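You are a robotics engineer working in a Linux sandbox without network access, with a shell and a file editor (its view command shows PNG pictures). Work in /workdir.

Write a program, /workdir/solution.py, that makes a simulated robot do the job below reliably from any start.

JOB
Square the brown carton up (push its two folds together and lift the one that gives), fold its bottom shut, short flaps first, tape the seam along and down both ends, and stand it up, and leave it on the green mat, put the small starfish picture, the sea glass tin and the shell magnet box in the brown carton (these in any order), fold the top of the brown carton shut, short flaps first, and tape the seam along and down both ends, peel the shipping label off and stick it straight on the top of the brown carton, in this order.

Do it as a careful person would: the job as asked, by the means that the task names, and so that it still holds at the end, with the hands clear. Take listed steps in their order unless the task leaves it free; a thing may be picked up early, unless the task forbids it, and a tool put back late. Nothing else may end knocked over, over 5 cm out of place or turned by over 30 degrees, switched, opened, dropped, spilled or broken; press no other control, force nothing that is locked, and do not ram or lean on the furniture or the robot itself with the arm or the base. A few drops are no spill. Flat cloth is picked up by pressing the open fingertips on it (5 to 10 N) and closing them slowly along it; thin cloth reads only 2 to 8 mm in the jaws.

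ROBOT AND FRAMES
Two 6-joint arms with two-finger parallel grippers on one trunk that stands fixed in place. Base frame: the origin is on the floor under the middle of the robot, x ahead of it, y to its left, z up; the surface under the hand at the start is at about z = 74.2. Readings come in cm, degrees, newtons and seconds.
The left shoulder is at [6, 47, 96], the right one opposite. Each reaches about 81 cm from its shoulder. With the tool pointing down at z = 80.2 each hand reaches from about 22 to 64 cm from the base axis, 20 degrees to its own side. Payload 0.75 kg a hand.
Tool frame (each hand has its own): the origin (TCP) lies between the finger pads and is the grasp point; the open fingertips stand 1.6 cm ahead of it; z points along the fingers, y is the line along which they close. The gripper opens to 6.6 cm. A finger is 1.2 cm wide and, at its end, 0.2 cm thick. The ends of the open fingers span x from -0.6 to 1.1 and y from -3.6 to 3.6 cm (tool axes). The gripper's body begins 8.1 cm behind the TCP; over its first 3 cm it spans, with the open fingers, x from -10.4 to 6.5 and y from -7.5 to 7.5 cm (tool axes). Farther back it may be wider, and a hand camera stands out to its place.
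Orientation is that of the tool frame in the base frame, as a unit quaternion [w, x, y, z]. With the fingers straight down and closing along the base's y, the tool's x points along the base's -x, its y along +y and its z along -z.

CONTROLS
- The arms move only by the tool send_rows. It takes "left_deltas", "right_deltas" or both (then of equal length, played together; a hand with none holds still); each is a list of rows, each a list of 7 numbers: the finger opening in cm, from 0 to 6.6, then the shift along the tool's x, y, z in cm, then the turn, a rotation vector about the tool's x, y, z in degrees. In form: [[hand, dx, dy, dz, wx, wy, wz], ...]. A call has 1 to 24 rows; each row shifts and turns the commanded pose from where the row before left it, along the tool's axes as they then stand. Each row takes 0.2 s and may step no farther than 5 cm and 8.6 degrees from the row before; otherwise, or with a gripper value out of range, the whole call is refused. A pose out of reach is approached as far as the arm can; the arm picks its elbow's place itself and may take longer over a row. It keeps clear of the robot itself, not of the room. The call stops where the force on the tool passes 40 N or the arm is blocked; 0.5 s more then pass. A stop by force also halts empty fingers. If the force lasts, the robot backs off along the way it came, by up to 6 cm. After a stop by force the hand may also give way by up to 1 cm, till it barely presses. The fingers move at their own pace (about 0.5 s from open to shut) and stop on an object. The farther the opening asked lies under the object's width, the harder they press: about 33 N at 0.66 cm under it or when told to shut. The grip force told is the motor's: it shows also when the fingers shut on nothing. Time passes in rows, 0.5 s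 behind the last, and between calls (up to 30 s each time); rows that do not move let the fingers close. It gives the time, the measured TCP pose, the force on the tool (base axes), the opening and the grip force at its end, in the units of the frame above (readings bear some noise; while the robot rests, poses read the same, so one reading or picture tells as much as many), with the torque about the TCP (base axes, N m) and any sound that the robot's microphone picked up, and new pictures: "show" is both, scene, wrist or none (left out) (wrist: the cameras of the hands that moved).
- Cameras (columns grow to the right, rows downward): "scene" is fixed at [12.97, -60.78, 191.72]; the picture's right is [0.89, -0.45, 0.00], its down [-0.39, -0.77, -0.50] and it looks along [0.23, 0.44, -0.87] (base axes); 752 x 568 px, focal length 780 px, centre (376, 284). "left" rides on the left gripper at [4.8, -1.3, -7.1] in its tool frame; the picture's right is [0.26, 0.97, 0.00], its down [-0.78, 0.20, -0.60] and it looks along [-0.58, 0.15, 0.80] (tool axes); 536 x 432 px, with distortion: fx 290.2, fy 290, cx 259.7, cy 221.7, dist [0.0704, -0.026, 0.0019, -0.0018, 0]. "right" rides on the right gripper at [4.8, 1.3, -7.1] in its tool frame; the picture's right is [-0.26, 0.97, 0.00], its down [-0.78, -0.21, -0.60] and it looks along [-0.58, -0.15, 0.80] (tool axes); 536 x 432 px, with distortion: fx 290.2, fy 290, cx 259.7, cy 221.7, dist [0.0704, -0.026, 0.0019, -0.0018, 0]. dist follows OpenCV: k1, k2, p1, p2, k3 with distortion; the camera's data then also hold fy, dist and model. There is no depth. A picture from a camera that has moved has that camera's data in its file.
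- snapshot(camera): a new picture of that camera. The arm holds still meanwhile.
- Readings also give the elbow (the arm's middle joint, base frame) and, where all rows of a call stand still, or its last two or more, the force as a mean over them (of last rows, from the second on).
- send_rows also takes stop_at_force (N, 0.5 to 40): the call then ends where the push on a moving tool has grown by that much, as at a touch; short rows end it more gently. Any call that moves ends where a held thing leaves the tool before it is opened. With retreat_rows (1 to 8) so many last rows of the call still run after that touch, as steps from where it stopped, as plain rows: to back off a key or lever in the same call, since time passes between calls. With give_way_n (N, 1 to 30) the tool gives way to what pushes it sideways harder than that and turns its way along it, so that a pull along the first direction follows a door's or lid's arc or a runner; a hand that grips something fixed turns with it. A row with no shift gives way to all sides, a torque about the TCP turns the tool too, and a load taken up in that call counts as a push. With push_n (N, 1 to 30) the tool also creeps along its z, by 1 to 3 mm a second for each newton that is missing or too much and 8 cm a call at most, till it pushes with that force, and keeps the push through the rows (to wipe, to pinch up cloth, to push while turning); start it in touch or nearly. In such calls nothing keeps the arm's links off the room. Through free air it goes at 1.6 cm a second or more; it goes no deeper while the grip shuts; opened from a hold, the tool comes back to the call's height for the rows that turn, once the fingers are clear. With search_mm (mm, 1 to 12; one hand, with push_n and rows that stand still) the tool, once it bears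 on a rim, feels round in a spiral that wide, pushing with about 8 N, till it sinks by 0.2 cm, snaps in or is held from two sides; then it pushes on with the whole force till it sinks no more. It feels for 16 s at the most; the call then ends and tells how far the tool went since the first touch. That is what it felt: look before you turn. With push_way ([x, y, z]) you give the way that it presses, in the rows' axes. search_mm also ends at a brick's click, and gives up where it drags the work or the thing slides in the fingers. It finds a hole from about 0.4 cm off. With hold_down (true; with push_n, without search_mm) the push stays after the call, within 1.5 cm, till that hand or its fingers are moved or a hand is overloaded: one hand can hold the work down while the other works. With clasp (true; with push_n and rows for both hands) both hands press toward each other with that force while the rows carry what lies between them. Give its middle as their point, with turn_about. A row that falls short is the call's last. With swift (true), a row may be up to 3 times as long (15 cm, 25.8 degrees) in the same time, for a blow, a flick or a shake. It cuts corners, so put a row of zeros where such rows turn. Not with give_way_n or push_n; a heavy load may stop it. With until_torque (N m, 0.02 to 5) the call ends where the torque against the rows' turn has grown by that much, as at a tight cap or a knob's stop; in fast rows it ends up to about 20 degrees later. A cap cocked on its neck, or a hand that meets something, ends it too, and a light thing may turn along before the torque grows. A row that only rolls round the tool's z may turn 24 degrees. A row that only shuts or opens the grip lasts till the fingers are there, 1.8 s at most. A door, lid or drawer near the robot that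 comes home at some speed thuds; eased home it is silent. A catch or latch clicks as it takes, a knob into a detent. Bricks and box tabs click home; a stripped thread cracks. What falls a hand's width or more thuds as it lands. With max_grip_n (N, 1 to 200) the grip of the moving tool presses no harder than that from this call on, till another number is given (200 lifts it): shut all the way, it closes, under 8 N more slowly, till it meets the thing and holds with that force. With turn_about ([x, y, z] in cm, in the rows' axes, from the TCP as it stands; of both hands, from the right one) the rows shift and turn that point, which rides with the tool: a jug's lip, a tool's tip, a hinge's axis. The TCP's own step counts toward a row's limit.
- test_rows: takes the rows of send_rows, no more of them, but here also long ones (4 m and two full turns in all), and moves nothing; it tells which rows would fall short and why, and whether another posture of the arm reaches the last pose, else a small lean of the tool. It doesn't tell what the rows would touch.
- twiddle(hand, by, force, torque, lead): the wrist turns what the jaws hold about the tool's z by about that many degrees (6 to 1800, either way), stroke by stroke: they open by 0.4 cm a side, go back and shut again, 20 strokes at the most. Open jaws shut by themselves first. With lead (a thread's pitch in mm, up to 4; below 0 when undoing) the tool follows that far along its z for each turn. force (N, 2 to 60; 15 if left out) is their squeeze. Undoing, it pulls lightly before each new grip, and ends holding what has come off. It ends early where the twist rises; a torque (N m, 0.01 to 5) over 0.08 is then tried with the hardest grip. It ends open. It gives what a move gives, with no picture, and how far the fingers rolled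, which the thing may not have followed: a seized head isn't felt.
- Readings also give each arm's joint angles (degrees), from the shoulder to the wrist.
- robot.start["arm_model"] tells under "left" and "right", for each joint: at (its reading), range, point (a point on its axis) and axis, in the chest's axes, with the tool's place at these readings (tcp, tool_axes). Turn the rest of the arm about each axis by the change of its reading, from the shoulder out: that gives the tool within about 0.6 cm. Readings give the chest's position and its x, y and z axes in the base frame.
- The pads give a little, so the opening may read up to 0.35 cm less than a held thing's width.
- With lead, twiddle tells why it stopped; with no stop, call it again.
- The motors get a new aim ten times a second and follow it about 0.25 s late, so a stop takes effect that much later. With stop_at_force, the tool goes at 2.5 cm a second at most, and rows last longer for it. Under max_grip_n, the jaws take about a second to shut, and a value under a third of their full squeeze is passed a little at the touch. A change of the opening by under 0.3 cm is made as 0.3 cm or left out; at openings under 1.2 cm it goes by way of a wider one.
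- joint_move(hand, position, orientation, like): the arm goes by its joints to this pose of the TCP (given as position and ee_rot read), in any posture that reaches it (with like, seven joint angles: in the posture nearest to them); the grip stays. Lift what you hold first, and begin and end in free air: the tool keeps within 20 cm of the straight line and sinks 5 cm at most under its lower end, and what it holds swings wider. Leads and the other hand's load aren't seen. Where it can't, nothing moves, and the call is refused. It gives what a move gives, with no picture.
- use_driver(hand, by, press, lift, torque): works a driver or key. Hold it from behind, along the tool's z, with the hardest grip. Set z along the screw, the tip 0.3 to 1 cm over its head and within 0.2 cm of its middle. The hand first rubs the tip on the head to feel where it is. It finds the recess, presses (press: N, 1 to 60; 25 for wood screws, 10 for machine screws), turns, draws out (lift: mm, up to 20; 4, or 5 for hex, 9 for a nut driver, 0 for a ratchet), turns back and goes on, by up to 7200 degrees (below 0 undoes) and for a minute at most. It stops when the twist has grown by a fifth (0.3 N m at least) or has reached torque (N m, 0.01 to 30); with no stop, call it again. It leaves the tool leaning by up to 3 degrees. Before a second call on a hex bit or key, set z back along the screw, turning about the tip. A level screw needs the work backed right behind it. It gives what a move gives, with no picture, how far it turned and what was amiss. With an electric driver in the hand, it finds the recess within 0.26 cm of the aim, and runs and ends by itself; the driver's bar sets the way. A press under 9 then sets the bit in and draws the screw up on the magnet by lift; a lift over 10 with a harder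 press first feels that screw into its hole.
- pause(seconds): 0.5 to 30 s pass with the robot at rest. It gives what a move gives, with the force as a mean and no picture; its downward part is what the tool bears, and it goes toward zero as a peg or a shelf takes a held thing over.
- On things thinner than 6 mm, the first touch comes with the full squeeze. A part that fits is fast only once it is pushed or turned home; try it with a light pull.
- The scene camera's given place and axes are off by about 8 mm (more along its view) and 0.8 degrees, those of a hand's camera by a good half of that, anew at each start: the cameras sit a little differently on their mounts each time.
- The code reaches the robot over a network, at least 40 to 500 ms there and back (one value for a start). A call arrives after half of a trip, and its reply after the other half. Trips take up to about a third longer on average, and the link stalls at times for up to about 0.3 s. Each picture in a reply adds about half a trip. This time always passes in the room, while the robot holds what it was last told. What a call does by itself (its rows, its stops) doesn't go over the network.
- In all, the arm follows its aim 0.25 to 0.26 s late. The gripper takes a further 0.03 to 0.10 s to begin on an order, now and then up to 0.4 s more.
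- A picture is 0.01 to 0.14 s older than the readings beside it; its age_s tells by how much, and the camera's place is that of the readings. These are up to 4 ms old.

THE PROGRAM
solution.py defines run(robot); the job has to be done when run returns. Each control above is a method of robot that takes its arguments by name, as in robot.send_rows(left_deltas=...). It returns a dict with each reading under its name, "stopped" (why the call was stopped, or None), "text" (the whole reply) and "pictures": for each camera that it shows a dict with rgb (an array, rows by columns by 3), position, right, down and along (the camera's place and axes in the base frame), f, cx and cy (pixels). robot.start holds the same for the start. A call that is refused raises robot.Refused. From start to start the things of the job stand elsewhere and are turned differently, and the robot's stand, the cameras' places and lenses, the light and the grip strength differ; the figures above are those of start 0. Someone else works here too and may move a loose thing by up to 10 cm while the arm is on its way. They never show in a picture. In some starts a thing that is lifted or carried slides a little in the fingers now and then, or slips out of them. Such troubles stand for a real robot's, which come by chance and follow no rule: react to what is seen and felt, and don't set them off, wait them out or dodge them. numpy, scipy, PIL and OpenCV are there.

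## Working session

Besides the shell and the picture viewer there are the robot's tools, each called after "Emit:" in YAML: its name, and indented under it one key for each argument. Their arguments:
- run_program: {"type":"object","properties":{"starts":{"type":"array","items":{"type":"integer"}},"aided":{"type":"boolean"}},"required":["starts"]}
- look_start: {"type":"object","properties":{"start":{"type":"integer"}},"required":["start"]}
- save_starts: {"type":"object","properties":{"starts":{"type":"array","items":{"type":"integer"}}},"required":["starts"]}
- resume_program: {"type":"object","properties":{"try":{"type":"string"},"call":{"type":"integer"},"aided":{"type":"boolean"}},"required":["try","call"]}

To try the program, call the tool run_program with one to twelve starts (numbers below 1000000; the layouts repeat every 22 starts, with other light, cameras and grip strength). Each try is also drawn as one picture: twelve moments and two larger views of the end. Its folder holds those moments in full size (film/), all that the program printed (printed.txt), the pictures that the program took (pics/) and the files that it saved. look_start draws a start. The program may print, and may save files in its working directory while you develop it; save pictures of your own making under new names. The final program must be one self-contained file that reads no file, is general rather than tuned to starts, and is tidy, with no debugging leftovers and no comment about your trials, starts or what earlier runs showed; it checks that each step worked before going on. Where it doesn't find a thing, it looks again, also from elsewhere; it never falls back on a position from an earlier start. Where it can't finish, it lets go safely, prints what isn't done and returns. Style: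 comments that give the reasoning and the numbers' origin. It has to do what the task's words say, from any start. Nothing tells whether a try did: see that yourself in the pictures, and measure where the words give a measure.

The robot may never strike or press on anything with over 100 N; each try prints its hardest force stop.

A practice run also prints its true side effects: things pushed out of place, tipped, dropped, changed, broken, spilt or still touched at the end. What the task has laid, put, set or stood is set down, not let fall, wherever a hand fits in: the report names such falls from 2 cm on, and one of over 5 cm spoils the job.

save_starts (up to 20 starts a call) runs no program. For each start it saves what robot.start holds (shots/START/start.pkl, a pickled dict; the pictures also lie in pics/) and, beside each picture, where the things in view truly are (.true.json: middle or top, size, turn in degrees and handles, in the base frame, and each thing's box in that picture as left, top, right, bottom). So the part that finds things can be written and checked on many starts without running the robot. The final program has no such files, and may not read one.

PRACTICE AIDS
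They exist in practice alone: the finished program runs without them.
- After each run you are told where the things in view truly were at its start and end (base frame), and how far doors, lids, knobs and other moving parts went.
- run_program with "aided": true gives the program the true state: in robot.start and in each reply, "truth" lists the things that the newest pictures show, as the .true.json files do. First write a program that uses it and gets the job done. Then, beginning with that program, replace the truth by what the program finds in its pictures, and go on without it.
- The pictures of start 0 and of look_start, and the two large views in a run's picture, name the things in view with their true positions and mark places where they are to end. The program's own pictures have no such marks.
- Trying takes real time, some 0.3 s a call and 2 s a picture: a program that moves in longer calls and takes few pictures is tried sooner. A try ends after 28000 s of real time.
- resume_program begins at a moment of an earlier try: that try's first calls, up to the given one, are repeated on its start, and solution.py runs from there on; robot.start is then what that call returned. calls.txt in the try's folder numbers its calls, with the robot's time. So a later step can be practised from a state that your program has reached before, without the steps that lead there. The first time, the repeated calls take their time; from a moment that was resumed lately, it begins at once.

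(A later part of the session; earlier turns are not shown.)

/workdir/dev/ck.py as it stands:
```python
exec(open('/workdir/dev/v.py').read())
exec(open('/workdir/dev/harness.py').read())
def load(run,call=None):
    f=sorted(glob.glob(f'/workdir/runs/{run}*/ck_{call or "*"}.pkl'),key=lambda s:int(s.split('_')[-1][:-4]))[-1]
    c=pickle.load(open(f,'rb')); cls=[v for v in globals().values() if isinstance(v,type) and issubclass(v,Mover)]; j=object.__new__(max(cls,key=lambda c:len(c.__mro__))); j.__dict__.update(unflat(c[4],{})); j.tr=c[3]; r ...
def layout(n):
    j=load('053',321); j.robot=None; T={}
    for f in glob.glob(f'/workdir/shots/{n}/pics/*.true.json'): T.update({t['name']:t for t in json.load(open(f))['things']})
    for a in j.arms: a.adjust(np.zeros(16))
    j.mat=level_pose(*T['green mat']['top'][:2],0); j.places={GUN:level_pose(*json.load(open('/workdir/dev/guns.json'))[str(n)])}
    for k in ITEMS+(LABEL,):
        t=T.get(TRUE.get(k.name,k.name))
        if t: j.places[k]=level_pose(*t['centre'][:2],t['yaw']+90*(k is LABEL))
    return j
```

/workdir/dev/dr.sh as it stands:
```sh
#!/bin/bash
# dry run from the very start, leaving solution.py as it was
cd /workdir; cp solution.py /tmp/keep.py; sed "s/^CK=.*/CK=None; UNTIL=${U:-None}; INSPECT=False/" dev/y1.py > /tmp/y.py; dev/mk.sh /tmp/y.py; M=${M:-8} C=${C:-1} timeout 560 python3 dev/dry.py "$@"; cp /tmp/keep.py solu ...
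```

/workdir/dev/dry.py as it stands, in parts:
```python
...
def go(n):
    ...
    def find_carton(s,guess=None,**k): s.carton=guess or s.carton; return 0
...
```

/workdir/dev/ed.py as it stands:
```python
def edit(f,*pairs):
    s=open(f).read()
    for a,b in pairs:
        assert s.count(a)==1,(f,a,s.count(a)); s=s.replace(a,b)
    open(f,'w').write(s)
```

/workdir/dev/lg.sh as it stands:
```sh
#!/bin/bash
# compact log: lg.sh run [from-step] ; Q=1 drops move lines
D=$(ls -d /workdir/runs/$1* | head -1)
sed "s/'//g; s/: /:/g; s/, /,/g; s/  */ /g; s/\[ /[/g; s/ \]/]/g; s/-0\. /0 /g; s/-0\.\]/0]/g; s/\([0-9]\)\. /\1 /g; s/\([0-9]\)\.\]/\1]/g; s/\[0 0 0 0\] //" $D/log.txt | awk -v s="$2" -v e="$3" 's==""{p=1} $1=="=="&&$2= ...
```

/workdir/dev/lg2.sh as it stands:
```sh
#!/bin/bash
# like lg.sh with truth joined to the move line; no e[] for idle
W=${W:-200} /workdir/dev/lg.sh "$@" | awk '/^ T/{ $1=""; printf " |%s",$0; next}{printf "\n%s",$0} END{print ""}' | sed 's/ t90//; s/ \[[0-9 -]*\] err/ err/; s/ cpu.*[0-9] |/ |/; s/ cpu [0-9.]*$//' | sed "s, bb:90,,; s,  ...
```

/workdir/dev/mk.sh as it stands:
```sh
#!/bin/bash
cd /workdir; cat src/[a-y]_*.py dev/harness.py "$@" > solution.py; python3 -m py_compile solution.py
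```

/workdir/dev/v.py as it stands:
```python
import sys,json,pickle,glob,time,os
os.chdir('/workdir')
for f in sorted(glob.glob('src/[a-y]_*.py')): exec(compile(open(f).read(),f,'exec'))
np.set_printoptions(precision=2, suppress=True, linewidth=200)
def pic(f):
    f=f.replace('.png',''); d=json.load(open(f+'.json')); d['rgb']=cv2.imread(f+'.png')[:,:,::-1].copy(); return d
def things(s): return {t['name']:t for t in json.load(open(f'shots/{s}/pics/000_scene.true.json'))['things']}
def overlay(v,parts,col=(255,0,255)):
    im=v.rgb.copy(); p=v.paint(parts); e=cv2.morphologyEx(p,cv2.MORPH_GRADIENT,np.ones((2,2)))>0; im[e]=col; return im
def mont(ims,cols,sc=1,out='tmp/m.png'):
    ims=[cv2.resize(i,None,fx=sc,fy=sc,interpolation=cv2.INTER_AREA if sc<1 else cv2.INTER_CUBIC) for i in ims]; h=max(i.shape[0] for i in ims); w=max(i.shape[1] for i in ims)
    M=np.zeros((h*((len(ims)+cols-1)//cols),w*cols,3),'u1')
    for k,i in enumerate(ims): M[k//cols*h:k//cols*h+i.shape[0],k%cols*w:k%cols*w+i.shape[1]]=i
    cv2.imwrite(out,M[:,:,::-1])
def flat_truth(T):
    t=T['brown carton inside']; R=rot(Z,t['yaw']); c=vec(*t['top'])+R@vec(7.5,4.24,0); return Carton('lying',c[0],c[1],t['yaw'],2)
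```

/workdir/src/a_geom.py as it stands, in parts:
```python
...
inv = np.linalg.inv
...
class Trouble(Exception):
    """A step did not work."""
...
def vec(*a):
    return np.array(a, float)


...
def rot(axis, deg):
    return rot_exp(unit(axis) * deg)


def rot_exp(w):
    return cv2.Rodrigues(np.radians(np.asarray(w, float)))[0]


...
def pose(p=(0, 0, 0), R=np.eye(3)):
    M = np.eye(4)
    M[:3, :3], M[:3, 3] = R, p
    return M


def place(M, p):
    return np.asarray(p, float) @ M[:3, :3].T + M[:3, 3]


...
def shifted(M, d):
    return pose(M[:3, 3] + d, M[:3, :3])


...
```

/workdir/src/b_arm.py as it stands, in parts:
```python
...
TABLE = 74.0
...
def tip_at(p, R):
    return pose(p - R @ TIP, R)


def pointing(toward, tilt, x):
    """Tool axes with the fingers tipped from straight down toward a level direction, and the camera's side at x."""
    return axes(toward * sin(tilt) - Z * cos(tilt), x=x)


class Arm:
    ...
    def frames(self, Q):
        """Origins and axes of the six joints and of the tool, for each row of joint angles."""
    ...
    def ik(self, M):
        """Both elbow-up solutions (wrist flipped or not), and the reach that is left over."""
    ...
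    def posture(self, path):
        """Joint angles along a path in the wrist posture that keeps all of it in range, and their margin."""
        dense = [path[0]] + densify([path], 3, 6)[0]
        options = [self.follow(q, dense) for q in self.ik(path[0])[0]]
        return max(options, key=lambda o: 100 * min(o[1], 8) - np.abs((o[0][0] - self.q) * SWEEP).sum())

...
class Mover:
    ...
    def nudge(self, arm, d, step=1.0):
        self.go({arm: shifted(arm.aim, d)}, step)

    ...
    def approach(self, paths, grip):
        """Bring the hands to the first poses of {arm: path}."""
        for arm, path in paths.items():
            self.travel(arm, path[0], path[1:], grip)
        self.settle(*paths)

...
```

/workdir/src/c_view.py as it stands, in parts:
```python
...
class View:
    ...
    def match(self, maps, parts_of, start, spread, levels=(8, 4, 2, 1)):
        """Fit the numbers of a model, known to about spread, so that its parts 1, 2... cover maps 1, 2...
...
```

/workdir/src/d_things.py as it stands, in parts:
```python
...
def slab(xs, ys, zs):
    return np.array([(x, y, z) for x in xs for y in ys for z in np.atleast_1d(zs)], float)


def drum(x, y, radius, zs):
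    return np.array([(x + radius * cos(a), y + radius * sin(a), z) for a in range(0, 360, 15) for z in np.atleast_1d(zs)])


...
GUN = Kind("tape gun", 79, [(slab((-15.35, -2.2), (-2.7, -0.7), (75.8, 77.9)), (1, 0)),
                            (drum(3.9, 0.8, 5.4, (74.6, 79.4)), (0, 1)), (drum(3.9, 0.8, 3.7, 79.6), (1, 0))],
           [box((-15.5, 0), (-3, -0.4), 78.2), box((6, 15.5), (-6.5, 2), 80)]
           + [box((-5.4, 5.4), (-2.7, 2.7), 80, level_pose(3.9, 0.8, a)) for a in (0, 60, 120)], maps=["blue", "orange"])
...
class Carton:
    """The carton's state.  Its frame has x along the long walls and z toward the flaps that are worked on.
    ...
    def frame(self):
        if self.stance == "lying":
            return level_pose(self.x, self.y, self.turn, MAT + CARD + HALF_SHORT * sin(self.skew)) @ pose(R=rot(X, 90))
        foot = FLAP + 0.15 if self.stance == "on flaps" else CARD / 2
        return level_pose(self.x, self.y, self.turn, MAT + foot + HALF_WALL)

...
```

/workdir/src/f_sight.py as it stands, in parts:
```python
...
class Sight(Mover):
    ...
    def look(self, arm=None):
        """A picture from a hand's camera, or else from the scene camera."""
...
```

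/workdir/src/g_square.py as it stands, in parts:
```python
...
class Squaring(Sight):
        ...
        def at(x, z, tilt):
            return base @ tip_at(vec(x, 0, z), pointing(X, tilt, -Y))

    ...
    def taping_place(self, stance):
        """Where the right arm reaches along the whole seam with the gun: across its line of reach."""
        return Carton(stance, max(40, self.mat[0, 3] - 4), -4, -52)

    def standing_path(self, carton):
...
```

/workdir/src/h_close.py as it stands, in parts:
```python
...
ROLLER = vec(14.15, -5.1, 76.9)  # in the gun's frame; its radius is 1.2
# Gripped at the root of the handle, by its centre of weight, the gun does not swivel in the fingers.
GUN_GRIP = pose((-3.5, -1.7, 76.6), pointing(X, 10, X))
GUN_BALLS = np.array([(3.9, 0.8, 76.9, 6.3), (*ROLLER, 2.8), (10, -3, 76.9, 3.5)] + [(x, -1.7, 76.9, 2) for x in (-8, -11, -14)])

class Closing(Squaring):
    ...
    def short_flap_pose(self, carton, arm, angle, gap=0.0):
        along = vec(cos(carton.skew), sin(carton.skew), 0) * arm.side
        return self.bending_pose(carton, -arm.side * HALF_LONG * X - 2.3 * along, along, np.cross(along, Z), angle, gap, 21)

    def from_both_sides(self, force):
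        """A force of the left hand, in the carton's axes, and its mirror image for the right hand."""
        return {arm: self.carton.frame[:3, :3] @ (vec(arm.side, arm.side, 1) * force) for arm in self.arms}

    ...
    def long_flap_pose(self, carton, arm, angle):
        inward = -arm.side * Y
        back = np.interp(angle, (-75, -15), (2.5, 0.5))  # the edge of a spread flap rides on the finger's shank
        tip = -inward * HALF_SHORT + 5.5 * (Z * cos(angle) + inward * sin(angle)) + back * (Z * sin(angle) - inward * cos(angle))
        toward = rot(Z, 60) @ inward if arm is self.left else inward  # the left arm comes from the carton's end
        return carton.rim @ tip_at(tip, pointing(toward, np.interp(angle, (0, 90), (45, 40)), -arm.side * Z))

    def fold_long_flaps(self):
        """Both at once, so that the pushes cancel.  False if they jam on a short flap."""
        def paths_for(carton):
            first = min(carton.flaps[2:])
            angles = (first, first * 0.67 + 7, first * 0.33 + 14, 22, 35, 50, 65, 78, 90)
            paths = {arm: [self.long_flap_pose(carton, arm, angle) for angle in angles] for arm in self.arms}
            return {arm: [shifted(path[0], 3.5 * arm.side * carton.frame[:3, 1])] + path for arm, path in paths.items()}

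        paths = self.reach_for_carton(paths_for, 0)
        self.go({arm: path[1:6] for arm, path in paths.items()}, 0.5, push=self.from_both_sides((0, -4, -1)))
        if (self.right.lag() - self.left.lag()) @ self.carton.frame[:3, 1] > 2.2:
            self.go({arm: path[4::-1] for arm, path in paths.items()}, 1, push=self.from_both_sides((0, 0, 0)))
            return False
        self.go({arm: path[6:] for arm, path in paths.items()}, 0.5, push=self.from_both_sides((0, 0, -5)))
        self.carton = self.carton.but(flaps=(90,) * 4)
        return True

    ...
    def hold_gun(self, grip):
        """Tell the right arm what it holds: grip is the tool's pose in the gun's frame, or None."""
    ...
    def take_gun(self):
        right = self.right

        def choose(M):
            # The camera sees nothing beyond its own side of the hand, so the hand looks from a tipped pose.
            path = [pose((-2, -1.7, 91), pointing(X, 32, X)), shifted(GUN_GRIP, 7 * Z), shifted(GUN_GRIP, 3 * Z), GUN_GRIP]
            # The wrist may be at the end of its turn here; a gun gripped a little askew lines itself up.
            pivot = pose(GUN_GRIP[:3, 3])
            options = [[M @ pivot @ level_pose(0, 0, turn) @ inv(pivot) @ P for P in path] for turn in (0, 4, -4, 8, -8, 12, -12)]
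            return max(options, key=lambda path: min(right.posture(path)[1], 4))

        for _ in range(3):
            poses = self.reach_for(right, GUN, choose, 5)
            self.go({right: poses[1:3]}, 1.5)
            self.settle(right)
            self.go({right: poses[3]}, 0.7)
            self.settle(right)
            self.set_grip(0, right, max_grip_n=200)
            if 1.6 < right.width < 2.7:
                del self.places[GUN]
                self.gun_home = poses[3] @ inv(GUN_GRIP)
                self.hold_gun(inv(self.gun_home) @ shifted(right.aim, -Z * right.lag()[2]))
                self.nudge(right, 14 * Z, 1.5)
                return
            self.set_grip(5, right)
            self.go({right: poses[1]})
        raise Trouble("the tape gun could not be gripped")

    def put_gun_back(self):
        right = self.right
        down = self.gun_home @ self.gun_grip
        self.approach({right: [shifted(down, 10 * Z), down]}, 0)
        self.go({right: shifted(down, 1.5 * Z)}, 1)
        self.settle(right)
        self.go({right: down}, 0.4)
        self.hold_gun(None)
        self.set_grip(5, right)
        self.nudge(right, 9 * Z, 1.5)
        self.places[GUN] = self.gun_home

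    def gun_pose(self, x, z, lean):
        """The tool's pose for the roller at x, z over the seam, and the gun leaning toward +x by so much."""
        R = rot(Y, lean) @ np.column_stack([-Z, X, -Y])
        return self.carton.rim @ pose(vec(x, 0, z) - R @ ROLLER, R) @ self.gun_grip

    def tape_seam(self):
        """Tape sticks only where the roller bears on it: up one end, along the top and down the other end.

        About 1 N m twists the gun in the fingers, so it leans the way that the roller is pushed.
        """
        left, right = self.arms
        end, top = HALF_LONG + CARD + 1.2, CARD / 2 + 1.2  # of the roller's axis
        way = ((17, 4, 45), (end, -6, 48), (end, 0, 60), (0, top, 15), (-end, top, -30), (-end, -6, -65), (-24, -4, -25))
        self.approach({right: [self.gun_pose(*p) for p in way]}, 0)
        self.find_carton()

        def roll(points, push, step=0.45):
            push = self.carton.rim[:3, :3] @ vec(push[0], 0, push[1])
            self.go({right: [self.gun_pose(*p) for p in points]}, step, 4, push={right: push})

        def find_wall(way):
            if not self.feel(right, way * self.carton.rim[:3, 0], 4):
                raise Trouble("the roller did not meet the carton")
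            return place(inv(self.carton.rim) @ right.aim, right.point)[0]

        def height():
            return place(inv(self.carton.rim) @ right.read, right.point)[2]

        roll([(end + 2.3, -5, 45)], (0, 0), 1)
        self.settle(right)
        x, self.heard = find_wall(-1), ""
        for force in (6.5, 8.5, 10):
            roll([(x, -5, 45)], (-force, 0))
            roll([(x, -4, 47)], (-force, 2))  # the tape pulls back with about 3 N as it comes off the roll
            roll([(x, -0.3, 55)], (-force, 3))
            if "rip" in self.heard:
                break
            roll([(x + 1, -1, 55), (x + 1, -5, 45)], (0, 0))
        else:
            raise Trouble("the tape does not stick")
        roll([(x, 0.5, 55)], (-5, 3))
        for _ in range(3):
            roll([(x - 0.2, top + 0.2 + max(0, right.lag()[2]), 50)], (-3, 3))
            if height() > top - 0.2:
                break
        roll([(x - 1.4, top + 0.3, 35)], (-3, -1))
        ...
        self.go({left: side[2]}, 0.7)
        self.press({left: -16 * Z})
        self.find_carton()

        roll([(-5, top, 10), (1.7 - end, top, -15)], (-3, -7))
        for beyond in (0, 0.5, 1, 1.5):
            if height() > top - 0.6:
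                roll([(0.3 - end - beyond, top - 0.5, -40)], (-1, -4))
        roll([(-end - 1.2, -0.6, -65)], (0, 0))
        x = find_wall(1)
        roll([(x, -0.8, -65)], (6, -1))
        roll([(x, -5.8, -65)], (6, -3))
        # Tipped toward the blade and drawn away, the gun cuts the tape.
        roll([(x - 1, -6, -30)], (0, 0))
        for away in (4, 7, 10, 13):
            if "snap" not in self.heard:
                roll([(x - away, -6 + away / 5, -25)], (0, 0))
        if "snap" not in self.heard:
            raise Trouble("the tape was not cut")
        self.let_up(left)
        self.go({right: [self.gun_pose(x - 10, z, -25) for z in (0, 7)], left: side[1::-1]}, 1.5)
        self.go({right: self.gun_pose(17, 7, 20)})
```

```bash
cd /workdir; dev/lg2.sh 063 fold2 gun2 | cut -c1-200; dev/lg2.sh 064 tape2 | cut -c1-180
```

```text
== fold2 call 468 t 1049
 carton [42.1 1.6] turn -84.0 skew 90 err [0.1 -0.4] turn -0.0 skew 1 agree 0.90 misfit 2529 | bt:-62 ft:-67 C[49.6,2.9,79.2] y-84
477 l[38.8 12.4 94.2] e[0.1 0 0.1] F[4 -4 0] g4.5 r[45.6 -9.1 93.9] e[0 0.1 -0.3] F[4 3 1] g4.5
478 l[38.8 12.4 90.1] e[0.1 0 0.4] F[1 0 2] g4.5 r[45.6 -9.1 89.8] e[0 0.2 0.1] F[0 0 1] g4.5
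482 l[38.8 12.3 89.8] e[0.1 -0.1 0.1] F[0 0 1] g0.4 r[45.5 -9.3 89.5] e[-0.1 -0.1 -0.2] F[-2 -2 1] g0.31 | bt:-62 ft:-67 lt:2 C[49.6,2.8,79.2] y-84
483 l[35.3 3.5 89.8] e[0.1 0.2 0.1] F[1 -1 -1] g0.31 r[52.5 -11.5 89.5] e[0 -0.2 -0.2] F[-4 -4 -2] g0.31 | bt:-62 ft:-67 C[49.7,0.9,79.2] y-52
484 l[36.7 1.6 89.6] e[-0.1 0.3 0.2] F[-8 10 0] g0.79 r[51.7 -10.2 89.3] e[0.8 -0.9 0] F[6 -6 6] g0.79 | bt:-62 ft:-67 lt:17 rt:15 C[49.9,0.9,79.2] y-51
485 l[38.1 -0.4 88.7] e[0 0.1 0.3] F[-6 7 1] g1.5 r[50.1 -8.1 88.4] e[0.5 -0.5 0] F[4 -4 5] g1.6 | bt:-62 ft:-67 lt:40 rt:39 C[49.7,1.0,79.2] y-51
486 l[39.2 -1.8 86.3] e[0.1 -0.1 0.6] F[3 -5 4] g3.2 r[48.5 -6.3 85.6] e[-0.1 0.1 0] F[2 2 5] g3.2 | bt:-62 ft:-67 lt:70 rt:77 C[49.7,1.0,79.2] y-50
487 l[38.1 -0.3 84] e[0.1 0 0.5] F[-3 1 4] g0 r[49.4 -7.7 83.1] e[-0.3 0 -0.3] F[0 0 4] g0 | bt:-62 ft:-67 lt:91 rt:99 C[49.7,1.0,79.2] y-50
488 l[37.4 0.7 80.8] e[0.2 -0.1 0.5] F[7 -9 2] g0 r[50.4 -8.8 80.2] e[-0.1 0 -0.1] F[-4 2 5] g0 | ft:-67 lt:135 rt:138 C[49.7,1.0,79.2] y-50
493 l[37.4 0.5 87.6] e[-0.1 0.2 -0.9] F[-3 4 0] g0 r[50.1 -8.5 87.9] e[-0.1 -0.2 -0.5] F[0 0 -2] g0 | bt:-62 ft:-67 lt:82 rt:84 C[49.7,1.0,79.2] y-50
494 l[37.4 0.5 93.2] e[-0.1 0.2 -1.3] F[0 1 -1] g0 r[50.2 -8.3 93.9] e[0 0 -0.6] F[0 0 -1] g0
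 carton [44.0 -4.3] turn -50.1 skew 90 err [0.1 -0.3] turn -0.1 skew 1 agree 0.93 misfit 3504 | bt:-62 ft:-67 lt:82 rt:84 C[49.7,1.0,79.2] y-50
501 l[57.1 6.7 84.1] e[0.1 0.1 -0.1] F[6 -2 -1] g0 r[31 -15 84] e[0 0.1 -0.2] F[1 3 -2] g0
502 l[50.9 1.6 89] e[-0.2 0 -0.2] F[7 -1 -1] g0 r[37 -10.2 88.7] e[0 -0.1 -0.5] F[-4 -2 -1] g0 | bt:-32 ft:4 lt:82 rt:84 C[49.2,0.7,79.1] y-48 t81
503 l[49.1 0.1 88.8] e[1.4 1.3 0.1] F[10 5 1] g0 r[40.2 -7.3 88.8] e[-0.2 0 0.1] F[-11 -10 6] g0 | bt:28 ft:22 lt:83 rt:84 C[50.2,1.4,79.2] y-52
504 l[45.8 -2.5 84.5] e[0.3 0.5 0] F[0 0 6] g0 r[42.5 -5.5 84.5] e[0 0 0] F[-6 -7 9] g0 | bt:90 ft:90 lt:90 rt:90 C[49.8,1.2,79.2] y-51
505 r[42.6 -5.5 84.4] e[0.1 0 -0.1] F[-4 -4 10] g0
 carton [44.0 -4.1] turn -50.0 skew 90 err [0.0 -0.5] turn 1.0 skew 0 (stale) agree 0.98 misfit 796 | bt:90 ft:90 lt:90 rt:90
508 l[47.6 -0.9 93.3] e[-0.2 0.1 -0.2] F[0 -1 -2] g0 | bt:90 ft:41 lt:90 rt:90
509 l[40 2.7 91.8] e[0 0.3 -0.2] F[3 -3 -1] g6.6
511 l[40.1 2.1 87.7] e[0 -0.3 0.7] F[1 -2 2] g6.6 | bt:90 ft:50 lt:90 rt:90
512 l[39.3 2.2 84.6] e[0.2 0.6 0.2] F[-1 7 20] g6.6 | bt:90 ft:90 lt:90 rt:90
513 r[39.5 -8.2 89] e[0.1 -0.1 -0.5] F[1 2 -2] g0
== gun2 call 513 t 1167

== tape2 call 547 t 1224
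 carton [43.9 -4.1] turn -51.8 skew 90 err [-0.0 -0.4] turn 0.2 skew 0 agree 0.98 misfit 1091 | bt:90 ft:90 rt:90 C[49.9,1.0,79.2] y-52 G[18.9 15.3 8.0] tw96,-99
552 r[53.4 -15.6 79.1] e[0.3 0.2 0.2] F[1 0 -3] g2.2 | bt:90 ft:90 rt:90 C[49.9,1.0,79.2] y-52 G[-0.1 -0.1 -0.0] tw0,-0
556 r[53 -15.2 79.1] e[0.3 -0.1 0.1] F[4 0 -6] g2.2 | bt:90 ft:90 rt:90 C[49.8,1.0,79.2] y-52 G[-0.0 -0.0 -0.1] tw1,-1
557 r[52.7 -15 79.1] e[0.3 -0.2 0.1] F[5 0 -6] g2.2
558 r[52.6 -14.8 79] e[0.4 -0.2 0.1] F[4 0 -6] g2.2 | bt:90 ft:90 rt:90 C[49.8,1.0,79.2] y-52 G[-0.1 -0.0 -0.1] tw1,-0
559 r[52.3 -14.4 79.1] e[0.3 -0.1 0.1] F[5 0 -8] g2.2 | bt:90 ft:90 rt:90 C[49.8,1.0,79.2] y-52 G[-0.0 0.0 -0.0] tw1,-1
560 r[52 -14.2 79.1] e[0.3 -0.1 0.1] F[5 0 -7] g2.2 | bt:90 ft:90 rt:90 C[49.8,1.0,79.2] y-52 G[-0.1 -0.0 -0.1] tw0,-1
561 r[51.9 -13.9 79.1] e[0.3 -0.1 0.1] F[5 0 -8] g2.2 | bt:90 ft:90 rt:90 C[49.8,1.0,79.2] y-52 G[-0.1 0.0 0.0] tw1,-0
562 r[51.7 -13.7 79] e[0.4 -0.2 0] F[5 0 -7] g2.2 | bt:90 ft:90 rt:90 C[49.8,1.0,79.2] y-52 G[-0.1 -0.0 -0.0] tw0,-1
563 r[51.6 -13.6 79] e[0.6 -0.4 0.1] F[5 0 -7] g2.2 | bt:90 ft:90 rt:90 C[49.8,1.0,79.2] y-52 G[0.0 0.0 -0.0] tw1,-0
564 r[51.6 -13.6 78.9] e[0.7 -0.6 0] F[4 -1 -8] g2.2 | bt:90 ft:90 rt:90 C[49.8,1.0,79.2] y-52 G[-0.1 -0.0 -0.1] tw1,-0
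565 !! heard:rip
565 r[51.3 -13.6 79] e[0 -0.2 0] F[4 -4 -5] g2.2 | bt:90 ft:90 rt:90 C[49.8,1.0,79.2] y-52 G[-0.1 0.0 -0.0] tw2,-0
566 !! heard:snap,rip
566 r[51.2 -13.3 80.3] e[-0.1 0.1 0.3] F[2 -4 -6] g2.2 | bt:90 ft:90 rt:90 C[49.8,1.0,79.2] y-52 G[-0.2 0.1 -0.0] tw3,-1
567 !! heard:rip
567 r[51.5 -13.1 85] e[0.2 0.3 1.3] F[0 -2 -3] g2.2 | bt:90 ft:90 rt:90 C[49.8,1.0,79.2] y-52 G[-0.1 0.2 -0.1] tw3,-1
568 r[50.9 -12.8 85.6] e[-0.4 0.6 1.1] F[0 0 -7] g2.2 | bt:90 ft:90 rt:90 C[49.8,1.0,79.2] y-52 G[0.0 0.1 0.0] tw2,0
569 r[51 -12.7 86.6] e[-0.2 0.6 1] F[5 0 -6] g2.2 | bt:90 ft:90 rt:90 C[49.8,1.0,79.2] y-52 G[0.1 -0.0 -0.1] tw1,-1
570 r[50.1 -12 85.9] e[-0.3 0.4 0.3] F[4 0 -6] g2.2 | bt:90 ft:90 rt:90 C[49.8,1.0,79.2] y-52 G[0.1 0.0 -0.0] tw1,-1
571 !! heard:rip
571 r[49.3 -11.3 85.4] e[-0.4 0.2 0] F[3 1 -2] g2.2 | bt:90 ft:90 rt:90 C[49.8,1.0,79.2] y-52 G[0.0 -0.0 -0.0] tw1,-1
572 !! heard:rip,rip,rip
572 r[44.1 -4.8 85.3] e[-0.5 0.2 0] F[3 2 -1] g2.2 | bt:90 ft:90 rt:90 C[49.8,1.0,79.2] y-52 G[-0.0 0.0 0.0] tw1,-1
573 !! heard:rip
573 r[43.3 -3.9 85.3] e[-0.7 0.2 0] F[3 1 -1] g2.2 | bt:90 ft:90 rt:90 C[49.8,1.0,79.2] y-52 G[-0.0 0.0 -0.0] tw0,-1
574 r[43.4 -4.2 85.2] e[-0.5 -0.1 -0.2] F[2 2 -1] g2.2 | bt:90 ft:90 rt:90 C[49.8,1.0,79.2] y-52 G[-0.1 -0.0 0.0] tw0,-1
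575 !! heard:rip
575 l[38.8 1.8 84.9] e[-0.3 0.2 -0.3] F[1 -1 -1] g6.6 | bt:90 ft:90 rt:90 C[49.8,0.9,79.2] y-52 G[-0.1 0.0 -0.1] tw0,-1
576 l[36.6 4.6 91.3] e[-0.1 -0.2 0.1] F[2 -3 -2] g6.6 | bt:90 ft:90 rt:90 C[49.8,0.9,79.2] y-52 G[-0.2 0.0 -0.1] tw0,-1
577 l[48.2 -0.7 88] e[0 0 0] F[-4 3 0] g2.1 | bt:90 ft:90 rt:90 C[49.8,0.9,79.2] y-52 G[-0.2 0.1 -0.0] tw0,-1
578 l[48.2 -0.8 84.6] e[0 -0.1 0.2] F[1 1 2] g0 | bt:90 ft:90 rt:90 C[49.8,0.9,79.2] y-52 G[-0.3 0.1 -0.0] tw0,-1
579 l[48.3 -0.7 84.5] e[0 0 0.1] F[2 -2 18] g0 | bt:90 ft:90 rt:90 C[49.8,1.0,79.2] y-52 G[-0.3 0.1 0.1] tw1,-1
 carton [43.9 -4.2] turn -51.8 skew 90 err [0.1 -0.5] turn 0.2 skew 0 agree 0.95 misfit 4223 | bt:90 ft:90 lt:90 C[49.8,1.0,79.2] y-52 G[-0.3 0.1 0.1] tw1,-1
582 !! heard:rip,rip
582 r[39.6 0.8 85.2] e[-0.4 0 0.4] F[-1 -3 1] g2.2 | bt:90 ft:90 lt:90 C[49.8,1.0,79.2] y-52 G[-0.1 -0.0 0.1] tw0,-0
583 !! heard:rip,rip
583 r[35.9 4.7 84.8] e[-1.6 0.7 -0.3] F[-2 -2 -3] g2.2 | bt:90 ft:90 lt:90 C[49.8,1.0,79.2] y-52 G[-0.0 -0.0 0.0] tw-1,-0
584 r[35.9 4.7 84.7] e[-1.3 0.4 -0.5] F[-2 -4 -2] g2.2 | bt:90 ft:90 lt:90 C[49.8,1.0,79.2] y-52 G[-0.1 0.0 -0.1] tw-0,-1
585 r[35.6 5.6 83.9] e[-0.8 0.2 -0.8] F[0 -5 -5] g2.2 | bt:90 ft:90 lt:90 C[49.8,1.0,79.2] y-52 G[-0.2 0.0 0.0] tw-0,-1
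586 r[35.4 6.5 83.7] e[-0.1 0.1 0.3] F[0 -7 -4] g2.2 | bt:90 ft:90 lt:90 C[49.8,1.0,79.2] y-52 G[-0.2 0.1 -0.0] tw-0,-1
587 r[35.3 6.6 83.6] e[-0.1 0.1 0.2] F[0 -7 -4] g2.2 | bt:90 ft:90 lt:90 C[49.8,1.0,79.2] y-52 G[-0.2 0.1 0.0] tw0,0
588 r[35.7 5.8 82.2] e[-0.2 -0.2 -1.2] F[0 10 -6] g2.2 | bt:90 ft:90 lt:90 C[49.8,1.0,79.2] y-52 G[-0.2 0.2 -0.0] tw-0,-0
589 r[35.8 5.5 81.5] e[-0.4 -0.1 -1.9] F[-2 14 -7] g2.2 | bt:90 ft:90 lt:90 C[49.8,1.0,79.2] y-52 G[-0.2 0.1 -0.0] tw-0,-1
590 !! heard:rip
590 r[35.8 5.4 80.7] e[-0.6 0.1 -2.7] F[-1 16 -7] g2.2 | bt:90 ft:90 lt:90 C[49.8,1.0,79.2] y-52 G[-0.3 0.2 0.0] tw-0,-0
591 !! heard:rip
591 r[35.7 5.3 80.1] e[-0.9 0.2 -3.2] F[-3 19 -8] g2.2 | bt:90 ft:90 lt:90 C[49.8,1.0,79.2] y-52 G[-0.3 0.0 0.1] tw-1,0
592 !! heard:rip
592 r[36.1 5.1 80.6] e[-0.1 -0.5 -2.5] F[-2 4 -6] g2.2 | bt:90 ft:90 lt:90 C[49.8,1.0,79.2] y-52 G[-0.2 -0.1 0.1] tw-3,1
593 !! heard:rip
593 r[36.4 5.3 77.8] e[0.2 -0.3 -0.4] F[-3 -6 -1] g2.2 | bt:90 ft:90 lt:90 C[49.8,1.0,79.2] y-52 G[-0.1 -0.1 0.2] tw-4,2
594 r[35.5 6.4 77.6] e[-0.1 0.2 -0.1] F[1 6 -6] g2.2 | bt:90 ft:90 lt:90 C[49.8,1.0,79.2] y-52 G[-0.1 -0.2 0.1] tw-3,1
595 r[35.2 6.6 77.7] e[-0.3 0.1 -0.2] F[2 6 -5] g2.2
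596 l[48 -0.5 84.6] e[-0.2 0.2 -0.5] F[0 -1 -2] g0 | bt:90 ft:90 lt:90 C[49.8,1.0,79.2] y-52 G[-0.1 -0.2 0.1] tw-4,1
597 !! heard:snap
597 l[47.3 6.2 90.7] e[0 0 -0.3] F[4 -2 -1] g0 r[29.7 13.5 91] e[-0.3 0 0.1] F[1 -2 -5] g2.2
598 STOP stopped in row 5 (right hand):the arm was blocked; the commanded pose is now the measured one
598 r[31.6 9.4 83.2] e[-18.2 21.1 -6.9] F[-2 -4 -4] g2.2 | bt:90 ft:90 lt:90 C[49.8,1.0,79.2] y-52 G[-0.1 -0.2 0.0] tw-3,-0
 File "solution.py",line 410,in go
 self.play(tracks,**options)
 File "solution.py",line 390,in play
 raise (Shortfall if "blocked" in stopped else Trouble)("the arm was stopped:" + stopped)
<run_path>.Shortfall:the arm was stopped:stopped in row 5 (right hand):the arm was blocked; the commanded pose is now the measured one
```

```bash
cd /workdir; cat dev/ed.py dev/dry_a.py; cat > tmp/e1.py <<'EOF'
exec(open('/workdir/dev/ed.py').read())
f='src/h_close.py'
edit(f,
('''# Gripped at the root of the handle, by its centre of weight, the gun does not swivel in the fingers.
GUN_GRIP = pose((-3.5, -1.7, 76.6), pointing(X, 10, X))
''','''GUN_GRIP = pose((-3.5, -1.7, 76.6), pointing(X, 5, X))  # at the root of the handle, as near the weight as can be
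GUN_STRIP = np.vstack([drum(*ROLLER[:2], 1.3, (74.6, 79.4)), slab([8], (2.5, 4), (74.6, 79.4))])  # tape, roll to roller
'''),
('''        toward = rot(Z, 60) @ inward if arm is self.left else inward  # the left arm comes from the carton's end
        return carton.rim @ tip_at(tip, pointing(toward, np.interp(angle, (0, 90), (45, 40)), -arm.side * Z))
''','''        # The left arm comes from the carton's end.  Flatter fingers would lift the carton by its spread flaps.
        toward, least = (rot(Z, 60) @ inward, 45) if arm is self.left else (inward, 24)
        return carton.rim @ tip_at(tip, pointing(toward, np.interp(angle, (-20, 20, 90), (least, 45, 40)), -arm.side * Z))
'''),
('''        self.go({arm: path[1:6] for arm, path in paths.items()}, 0.5, push=self.from_both_sides((0, -4, -1)))
''','''        for part in (np.s_[1:3], np.s_[3:6]):
            self.go({arm: path[part] for arm, path in paths.items()}, 0.5, push=self.from_both_sides((0, -4, -1.5)))
'''),
('''        def choose(M):
            # The camera sees nothing beyond its own side of the hand, so the hand looks from a tipped pose.
            path = [pose((-2, -1.7, 91), pointing(X, 32, X)), shifted(GUN_GRIP, 7 * Z), shifted(GUN_GRIP, 3 * Z), GUN_GRIP]
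''','''        def choose(M):
            # The camera sees nothing beyond its own side of the hand, so the hand looks from a tipped pose.
            path = [pose((-2, -1.7, 91), pointing(X, 32, X)), shifted(GUN_GRIP, 7 * Z), shifted(GUN_GRIP, 3 * Z), GUN_GRIP]
            # Lifted flat, the gun swivels in the fingers; so it is first rolled upright with its nose on the table.
            nose = pose((ROLLER[0], ROLLER[1] - 1.2, TABLE))
            path += [nose @ pose(lift * Z, rot(Y, dip) @ rot(X, roll)) @ inv(nose) @ GUN_GRIP
                     for roll, dip, lift in ((25, 3, 0), (50, 8, 0), (75, 25, 6), (85, 45, 10))]
'''),
('''                self.nudge(right, 14 * Z, 1.5)
                return
''','''                self.go({right: poses[4:]}, 1.2, 5)
                return
'''),
('''    def put_gun_back(self):
''','''    def find_gun_in_hand(self):
        """The gun may have slid or swivelled in the fingers, and 6 degrees of that keep the tape from sticking."""
        view, held, pivot = self.look(), self.right.read @ inv(self.gun_grip), pose(self.gun_grip[:3, 3])
        if self.right.width < 1.6:
            raise Trouble("the tape gun has slipped out")

        def moved(p):
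            return pivot @ pose((p[0], 0, p[1]), rot_exp((0, *p[2:]))) @ inv(pivot)

        def parts(p):
            return [(place(held @ moved(p), GUN_STRIP), 2)] + GUN.at(held @ moved(p))

        fit, agreement = view.match([view.blue, view.orange], parts, np.zeros(4), (0.8, 0.8, 12, 2))
        if agreement > 0.5:
            self.hold_gun(inv(moved(fit * (1, 1, 1, 0))) @ self.gun_grip)  # the flat pads allow no twist

    def put_gun_back(self):
'''),
('''        way = ((17, 4, 45), (end, -6, 48), (end, 0, 60), (0, top, 15), (-end, top, -30), (-end, -6, -65), (-24, -4, -25))
        self.approach({right: [self.gun_pose(*p) for p in way]}, 0)
        self.find_carton()
''','''        low = -4.2  # each strip goes nearly half way down, short of the other's end
        way = ((8, 8, 55), (17, 4, 45), (end, low, 48), (end, 0, 60), (0, top, 15), (-end, top, -30), (-end, low, -60), (-26, -2, 10))
        self.approach({right: [self.gun_pose(*p) for p in way]}, 0)
        self.find_gun_in_hand()
        self.go({right: self.gun_pose(*way[1])})
        self.find_carton()
'''),
('''        roll([(end + 2.3, -5, 45)], (0, 0), 1)''','''        roll([(end + 2.3, low, 45)], (0, 0), 1)'''),
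('''            roll([(x, -5, 45)], (-force, 0))
            roll([(x, -4, 47)], (-force, 2))''','''            roll([(x, low, 45)], (-force, 0))
            roll([(x, low + 1, 47)], (-force, 2))'''),
('''(x + 1, -5, 45)], (0, 0))''','''(x + 1, low, 45)], (0, 0))'''),
('''        roll([(-end - 1.2, -0.6, -65)], (0, 0))
        x = find_wall(1)
        roll([(x, -0.8, -65)], (6, -1))
        roll([(x, -5.8, -65)], (6, -3))
        # Tipped toward the blade and drawn away, the gun cuts the tape.
        roll([(x - 1, -6, -30)], (0, 0))
        for away in (4, 7, 10, 13):
            if "snap" not in self.heard:
                roll([(x - away, -6 + away / 5, -25)], (0, 0))
''','''        roll([(-end - 1.2, -0.6, -60)], (0, 0))
        x = find_wall(1)
        roll([(x, -0.8, -60)], (6, -1))
        roll([(x, low - 0.5, -60)], (6, -3))
        # Drawn away, the gun cuts the tape.  It swings about the hand, as the shoulder could not lift it farther out.
        self.heard = ""
        for away, rise, lean in ((1, -0.6, -30), (6.5, -0.3, -12), (9, 0.3, -3), (11, 1, 5), (14, 3, 10)):
            if "snap" not in self.heard:
                roll([(x - away, low + rise, lean)], (0, 0), 0.7)
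'''),
('''        self.go({right: [self.gun_pose(x - 10, z, -25) for z in (0, 7)], left: side[1::-1]}, 1.5)
        self.go({right: self.gun_pose(17, 7, 20)})
''','''        self.go({right: [self.gun_pose(x - 9, 1, 5), self.gun_pose(x - 4, 7, 10)], left: side[1::-1]}, 1)
        self.go({right: self.gun_pose(12, 7, 30)}, 1.5)
'''))
edit('src/g_square.py',('''        """Where the right arm reaches along the whole seam with the gun: across its line of reach."""
        return Carton(stance, max(40, self.mat[0, 3] - 4), -4, -52)''','''        """Across the right arm's line of reach, and so near that its shoulder bears the gun at the far end."""
        return Carton(stance, np.clip(self.mat[0, 3] - 3, 40, 43), -10, -47)'''))
EOF
python3 tmp/e1.py; dev/mk.sh dev/y1.py; cat >> dev/dry_a.py <<'EOF'
Closing.find_gun_in_hand=lambda s:None
EOF
time dev/dr.sh 15 0 1 2
```

```text
def edit(f,*pairs):
    s=open(f).read()
    for a,b in pairs:
        assert s.count(a)==1,(f,a,s.count(a)); s=s.replace(a,b)
    open(f,'w').write(s)
def _take(s,reply,f=Mover.__dict__.get('_t0') or Mover.take):
    f(s,reply); s.heard+='rip snap' if s.right.weight and s.carton and place(inv(s.carton.rim),place(s.right.aim,s.right.point))[0]<-21 else 'rip'
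if '_t0' not in Mover.__dict__: Mover._t0=Mover.take
Mover.take=_take
Mover.feel=lambda s,arm,way,reach,*a,**k:(s.go({arm:shifted(arm.aim,way*reach/2)}),True)[1]
15 2s cpu == stand call 36 t 103 square_up.l:10/0.1
  File "/workdir/solution.py", line 1716, in g
    try: return f(s,*a,**k)
                ~^^^^^^^^^^
  File "/workdir/solution.py", line 458, in travel
    raise Trouble("the path is out of the %s arm's range" % arm.name)
<run_path>.Trouble: the path is out of the left arm's range


0 8s cpu == fold call 48 t 136 stand_on_top_f.l:7/3.0 fold_shut.l:1/12.8
  File "/workdir/solution.py", line 1259, in crease
    self.go({arm: shifted(arm.aim, 6 * Z) for arm in self.arms})
    ~~~~~~~^^^^^^^^^^^^^^^^^^^^^^^^^^^^^^^^^^^^^^^^^^^^^^^^^^^^^
  File "/workdir/solution.py", line 409, in go
    raise Trouble("the path is out of the %s arm's range" % arm.name)
<run_path>.Trouble: the path is out of the left arm's range


1 9s cpu == fold call 48 t 137 stand_on_top_f.l:7/3.0 fold_shut.l:1/12.8
  File "/workdir/solution.py", line 1259, in crease
    self.go({arm: shifted(arm.aim, 6 * Z) for arm in self.arms})
    ~~~~~~~^^^^^^^^^^^^^^^^^^^^^^^^^^^^^^^^^^^^^^^^^^^^^^^^^^^^^
  File "/workdir/solution.py", line 409, in go
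    raise Trouble("the path is out of the %s arm's range" % arm.name)
<run_path>.Trouble: the path is out of the left arm's range


2 7s cpu == fold call 49 t 137 stand_on_top_f.l:7/3.0 fold_shut.l:1/12.8
  File "/workdir/solution.py", line 1259, in crease
    self.go({arm: shifted(arm.aim, 6 * Z) for arm in self.arms})
    ~~~~~~~^^^^^^^^^^^^^^^^^^^^^^^^^^^^^^^^^^^^^^^^^^^^^^^^^^^^^
  File "/workdir/solution.py", line 409, in go
    raise Trouble("the path is out of the %s arm's range" % arm.name)
<run_path>.Trouble: the path is out of the left arm's range


real	0m27.450s
user	0m17.309s
sys	0m0.359s
```

```bash
cd /workdir; cat > tmp/t7.py <<'EOF'
exec(open('/workdir/dev/ck.py').read())
j=layout(15); L,R=j.arms; R.grip=2
def tq(M):
    Q,m=R.posture([M]); f=R.frames(Q[0]); u=f[0][1][0,:,0]
    return vec(0.091,0.1,0.042)@[(f[k][0][0]-R.shoulder)@u for k in (2,4,6)]+(place(M,R.balance)-R.shoulder)@u*0.04
way=((8,8,55),(17,4,45),(12.5,-4.2,45),(12.5,0,55),(0,1.4,15),(-11,1.4,-15),(-13.7,-0.6,-60),(-12.5,-4.7,-60),(-13.5,-5,-30),(-19,-4.5,-12),(-23.5,-3,5),(-26,-1,10),(-16,7,10))
j.hold_gun(GUN_GRIP)
def spare(arm,P): return min(arm.ik(M)[1] for M in P)
for x,y,t in ((44,-4,-52),(40,-4,-52),(42,-6,-50),(40,-6,-50),(40,-7,-47),(42,-7,-47),(40,-8,-50),(38,-8,-50),(40,-8,-44),(40,-10,-47),(38,-10,-47),(40,-6,-42),(42,-6,-42)):
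    o=''
    for st in ('on flaps','on bottom'):
        c=j.carton=Carton(st,x,y,t); P=[j.gun_pose(*p) for p in way]
        T=[tq(M) for M in P]; Q,m=R.posture(P)
        o+=' | T %.1f %.1f %.1f m%.0f'%(max(T[4:6]),max(T[6:8]),max(T[8:]),m)
        sh=[j.short_flap_pose(c,L,a) for a in (0,20,40,70,95,140,80,40)]
        lg=[j.long_flap_pose(c,L,a) for a in (-62 if st=='on bottom' else 0,0,40,90)]
        o+=' sh%.1f up%.1f lg%.1f'%(spare(L,sh),spare(L,[shifted(sh[-1],6*Z)]),spare(L,[shifted(lg[0],3.5*c.frame[:3,1])]+lg))
    j.taping_place=lambda s:Carton(s,x,y,t)
    o+=' stand %.1f'%spare(L,j.standing_path(Carton('lying',37,-10,-120,76))[2:])
    print(x,y,t,o)
EOF
python3 tmp/t7.py
```

```text
44 -4 -52  | T 10.6 13.0 11.7 m23 sh3.4 up1.1 lg4.7 | T 10.9 13.1 12.0 m15 sh5.6 up3.9 lg5.0 stand 2.7
40 -4 -52  | T 10.2 12.8 11.5 m24 sh5.8 up3.4 lg7.8 | T 10.5 13.0 11.7 m16 sh8.1 up6.3 lg8.5 stand 5.1
42 -6 -50  | T 9.8 12.2 10.9 m30 sh3.4 up1.0 lg5.9 | T 10.1 12.4 11.2 m21 sh5.5 up3.9 lg6.7 stand 2.8
40 -6 -50  | T 9.6 12.1 10.8 m30 sh4.5 up2.1 lg7.4 | T 9.9 12.3 11.1 m21 sh6.7 up5.0 lg8.4 stand 4.0
40 -7 -47  | T 9.1 11.5 10.3 m34 sh4.0 up1.6 lg7.9 | T 9.4 11.7 10.6 m25 sh6.2 up4.5 lg9.3 stand 3.6
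42 -7 -47  | T 9.3 11.6 10.4 m34 sh2.9 up0.5 lg6.4 | T 9.6 11.8 10.7 m25 sh5.0 up3.3 lg7.6 stand 2.5
40 -8 -50  | T 9.1 11.6 10.3 m33 sh3.0 up0.7 lg6.2 | T 9.4 11.9 10.7 m24 sh5.2 up3.5 lg7.3 stand 2.6
38 -8 -50  | T 8.9 11.6 10.2 m33 sh4.1 up1.7 lg7.7 | T 9.2 11.8 10.5 m24 sh6.3 up4.6 lg9.0 stand 3.7
40 -8 -44  | T 8.6 10.9 9.7 m38 sh3.4 up1.0 lg7.8 | T 9.0 11.2 10.1 m29 sh5.5 up3.9 lg9.0 stand 3.2
40 -10 -47  | T 8.4 10.8 9.6 m39 sh1.7 up-0.6 lg5.9 | T 8.7 11.1 9.9 m29 sh3.8 up2.1 lg7.1 stand 1.5
38 -10 -47  | T 8.2 10.7 9.4 m39 sh2.7 up0.4 lg7.0 | T 8.5 11.0 9.8 m29 sh4.8 up3.2 lg8.3 stand 2.5
40 -6 -42  | T 9.0 11.1 10.0 m37 sh5.0 up2.6 lg9.5 | T 9.3 11.4 10.4 m28 sh7.2 up5.5 lg10.8 stand 4.8
42 -6 -42  | T 9.2 11.2 10.2 m36 sh3.9 up1.5 lg8.3 | T 9.5 11.5 10.5 m27 sh6.1 up4.4 lg9.6 stand 3.7
```

```bash
cd /workdir; sed -i 's/np.clip(self.mat\[0, 3\] - 3, 40, 43), -10, -47)/np.clip(self.mat[0, 3] - 3, 40, 42), -6, -43)/' src/g_square.py; time dev/dr.sh 15 0 1 2 3 4
```

```text
15 5s cpu == fold call 48 t 136 square_up.l:9/0.9 fold_shut.l:7/14.5
  File "/workdir/solution.py", line 1716, in g
    try: return f(s,*a,**k)
                ~^^^^^^^^^^
  File "/workdir/solution.py", line 458, in travel
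    raise Trouble("the path is out of the %s arm's range" % arm.name)
<run_path>.Trouble: the path is out of the right arm's range


0 7s cpu == gun call 77 t 205 square_up.l:7/2.5 fold_shut.r:4/13.0
  File "/workdir/solution.py", line 1716, in g
    try: return f(s,*a,**k)
                ~^^^^^^^^^^
  File "/workdir/solution.py", line 458, in travel
    raise Trouble("the path is out of the %s arm's range" % arm.name)
<run_path>.Trouble: the path is out of the right arm's range


1 6s cpu == gun call 77 t 206 square_up.l:7/2.5 fold_shut.r:4/13.0
  File "/workdir/solution.py", line 1716, in g
    try: return f(s,*a,**k)
                ~^^^^^^^^^^
  File "/workdir/solution.py", line 458, in travel
    raise Trouble("the path is out of the %s arm's range" % arm.name)
<run_path>.Trouble: the path is out of the right arm's range


2 5s cpu == gun call 78 t 206 square_up.l:7/2.5 fold_shut.r:4/13.0
  File "/workdir/solution.py", line 1716, in g
    try: return f(s,*a,**k)
                ~^^^^^^^^^^
  File "/workdir/solution.py", line 458, in travel
    raise Trouble("the path is out of the %s arm's range" % arm.name)
<run_path>.Trouble: the path is out of the right arm's range


3 6s cpu == gun call 77 t 204 square_up.l:7/2.5 fold_shut.r:4/13.0
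  File "/workdir/solution.py", line 1716, in g
    try: return f(s,*a,**k)
                ~^^^^^^^^^^
  File "/workdir/solution.py", line 458, in travel
    raise Trouble("the path is out of the %s arm's range" % arm.name)
<run_path>.Trouble: the path is out of the right arm's range


4 6s cpu == gun call 78 t 206 square_up.l:7/2.5 fold_shut.r:4/13.0
  File "/workdir/solution.py", line 1716, in g
    try: return f(s,*a,**k)
                ~^^^^^^^^^^
  File "/workdir/solution.py", line 458, in travel
    raise Trouble("the path is out of the %s arm's range" % arm.name)
<run_path>.Trouble: the path is out of the right arm's range


real	0m35.709s
user	0m33.019s
sys	0m0.312s
```

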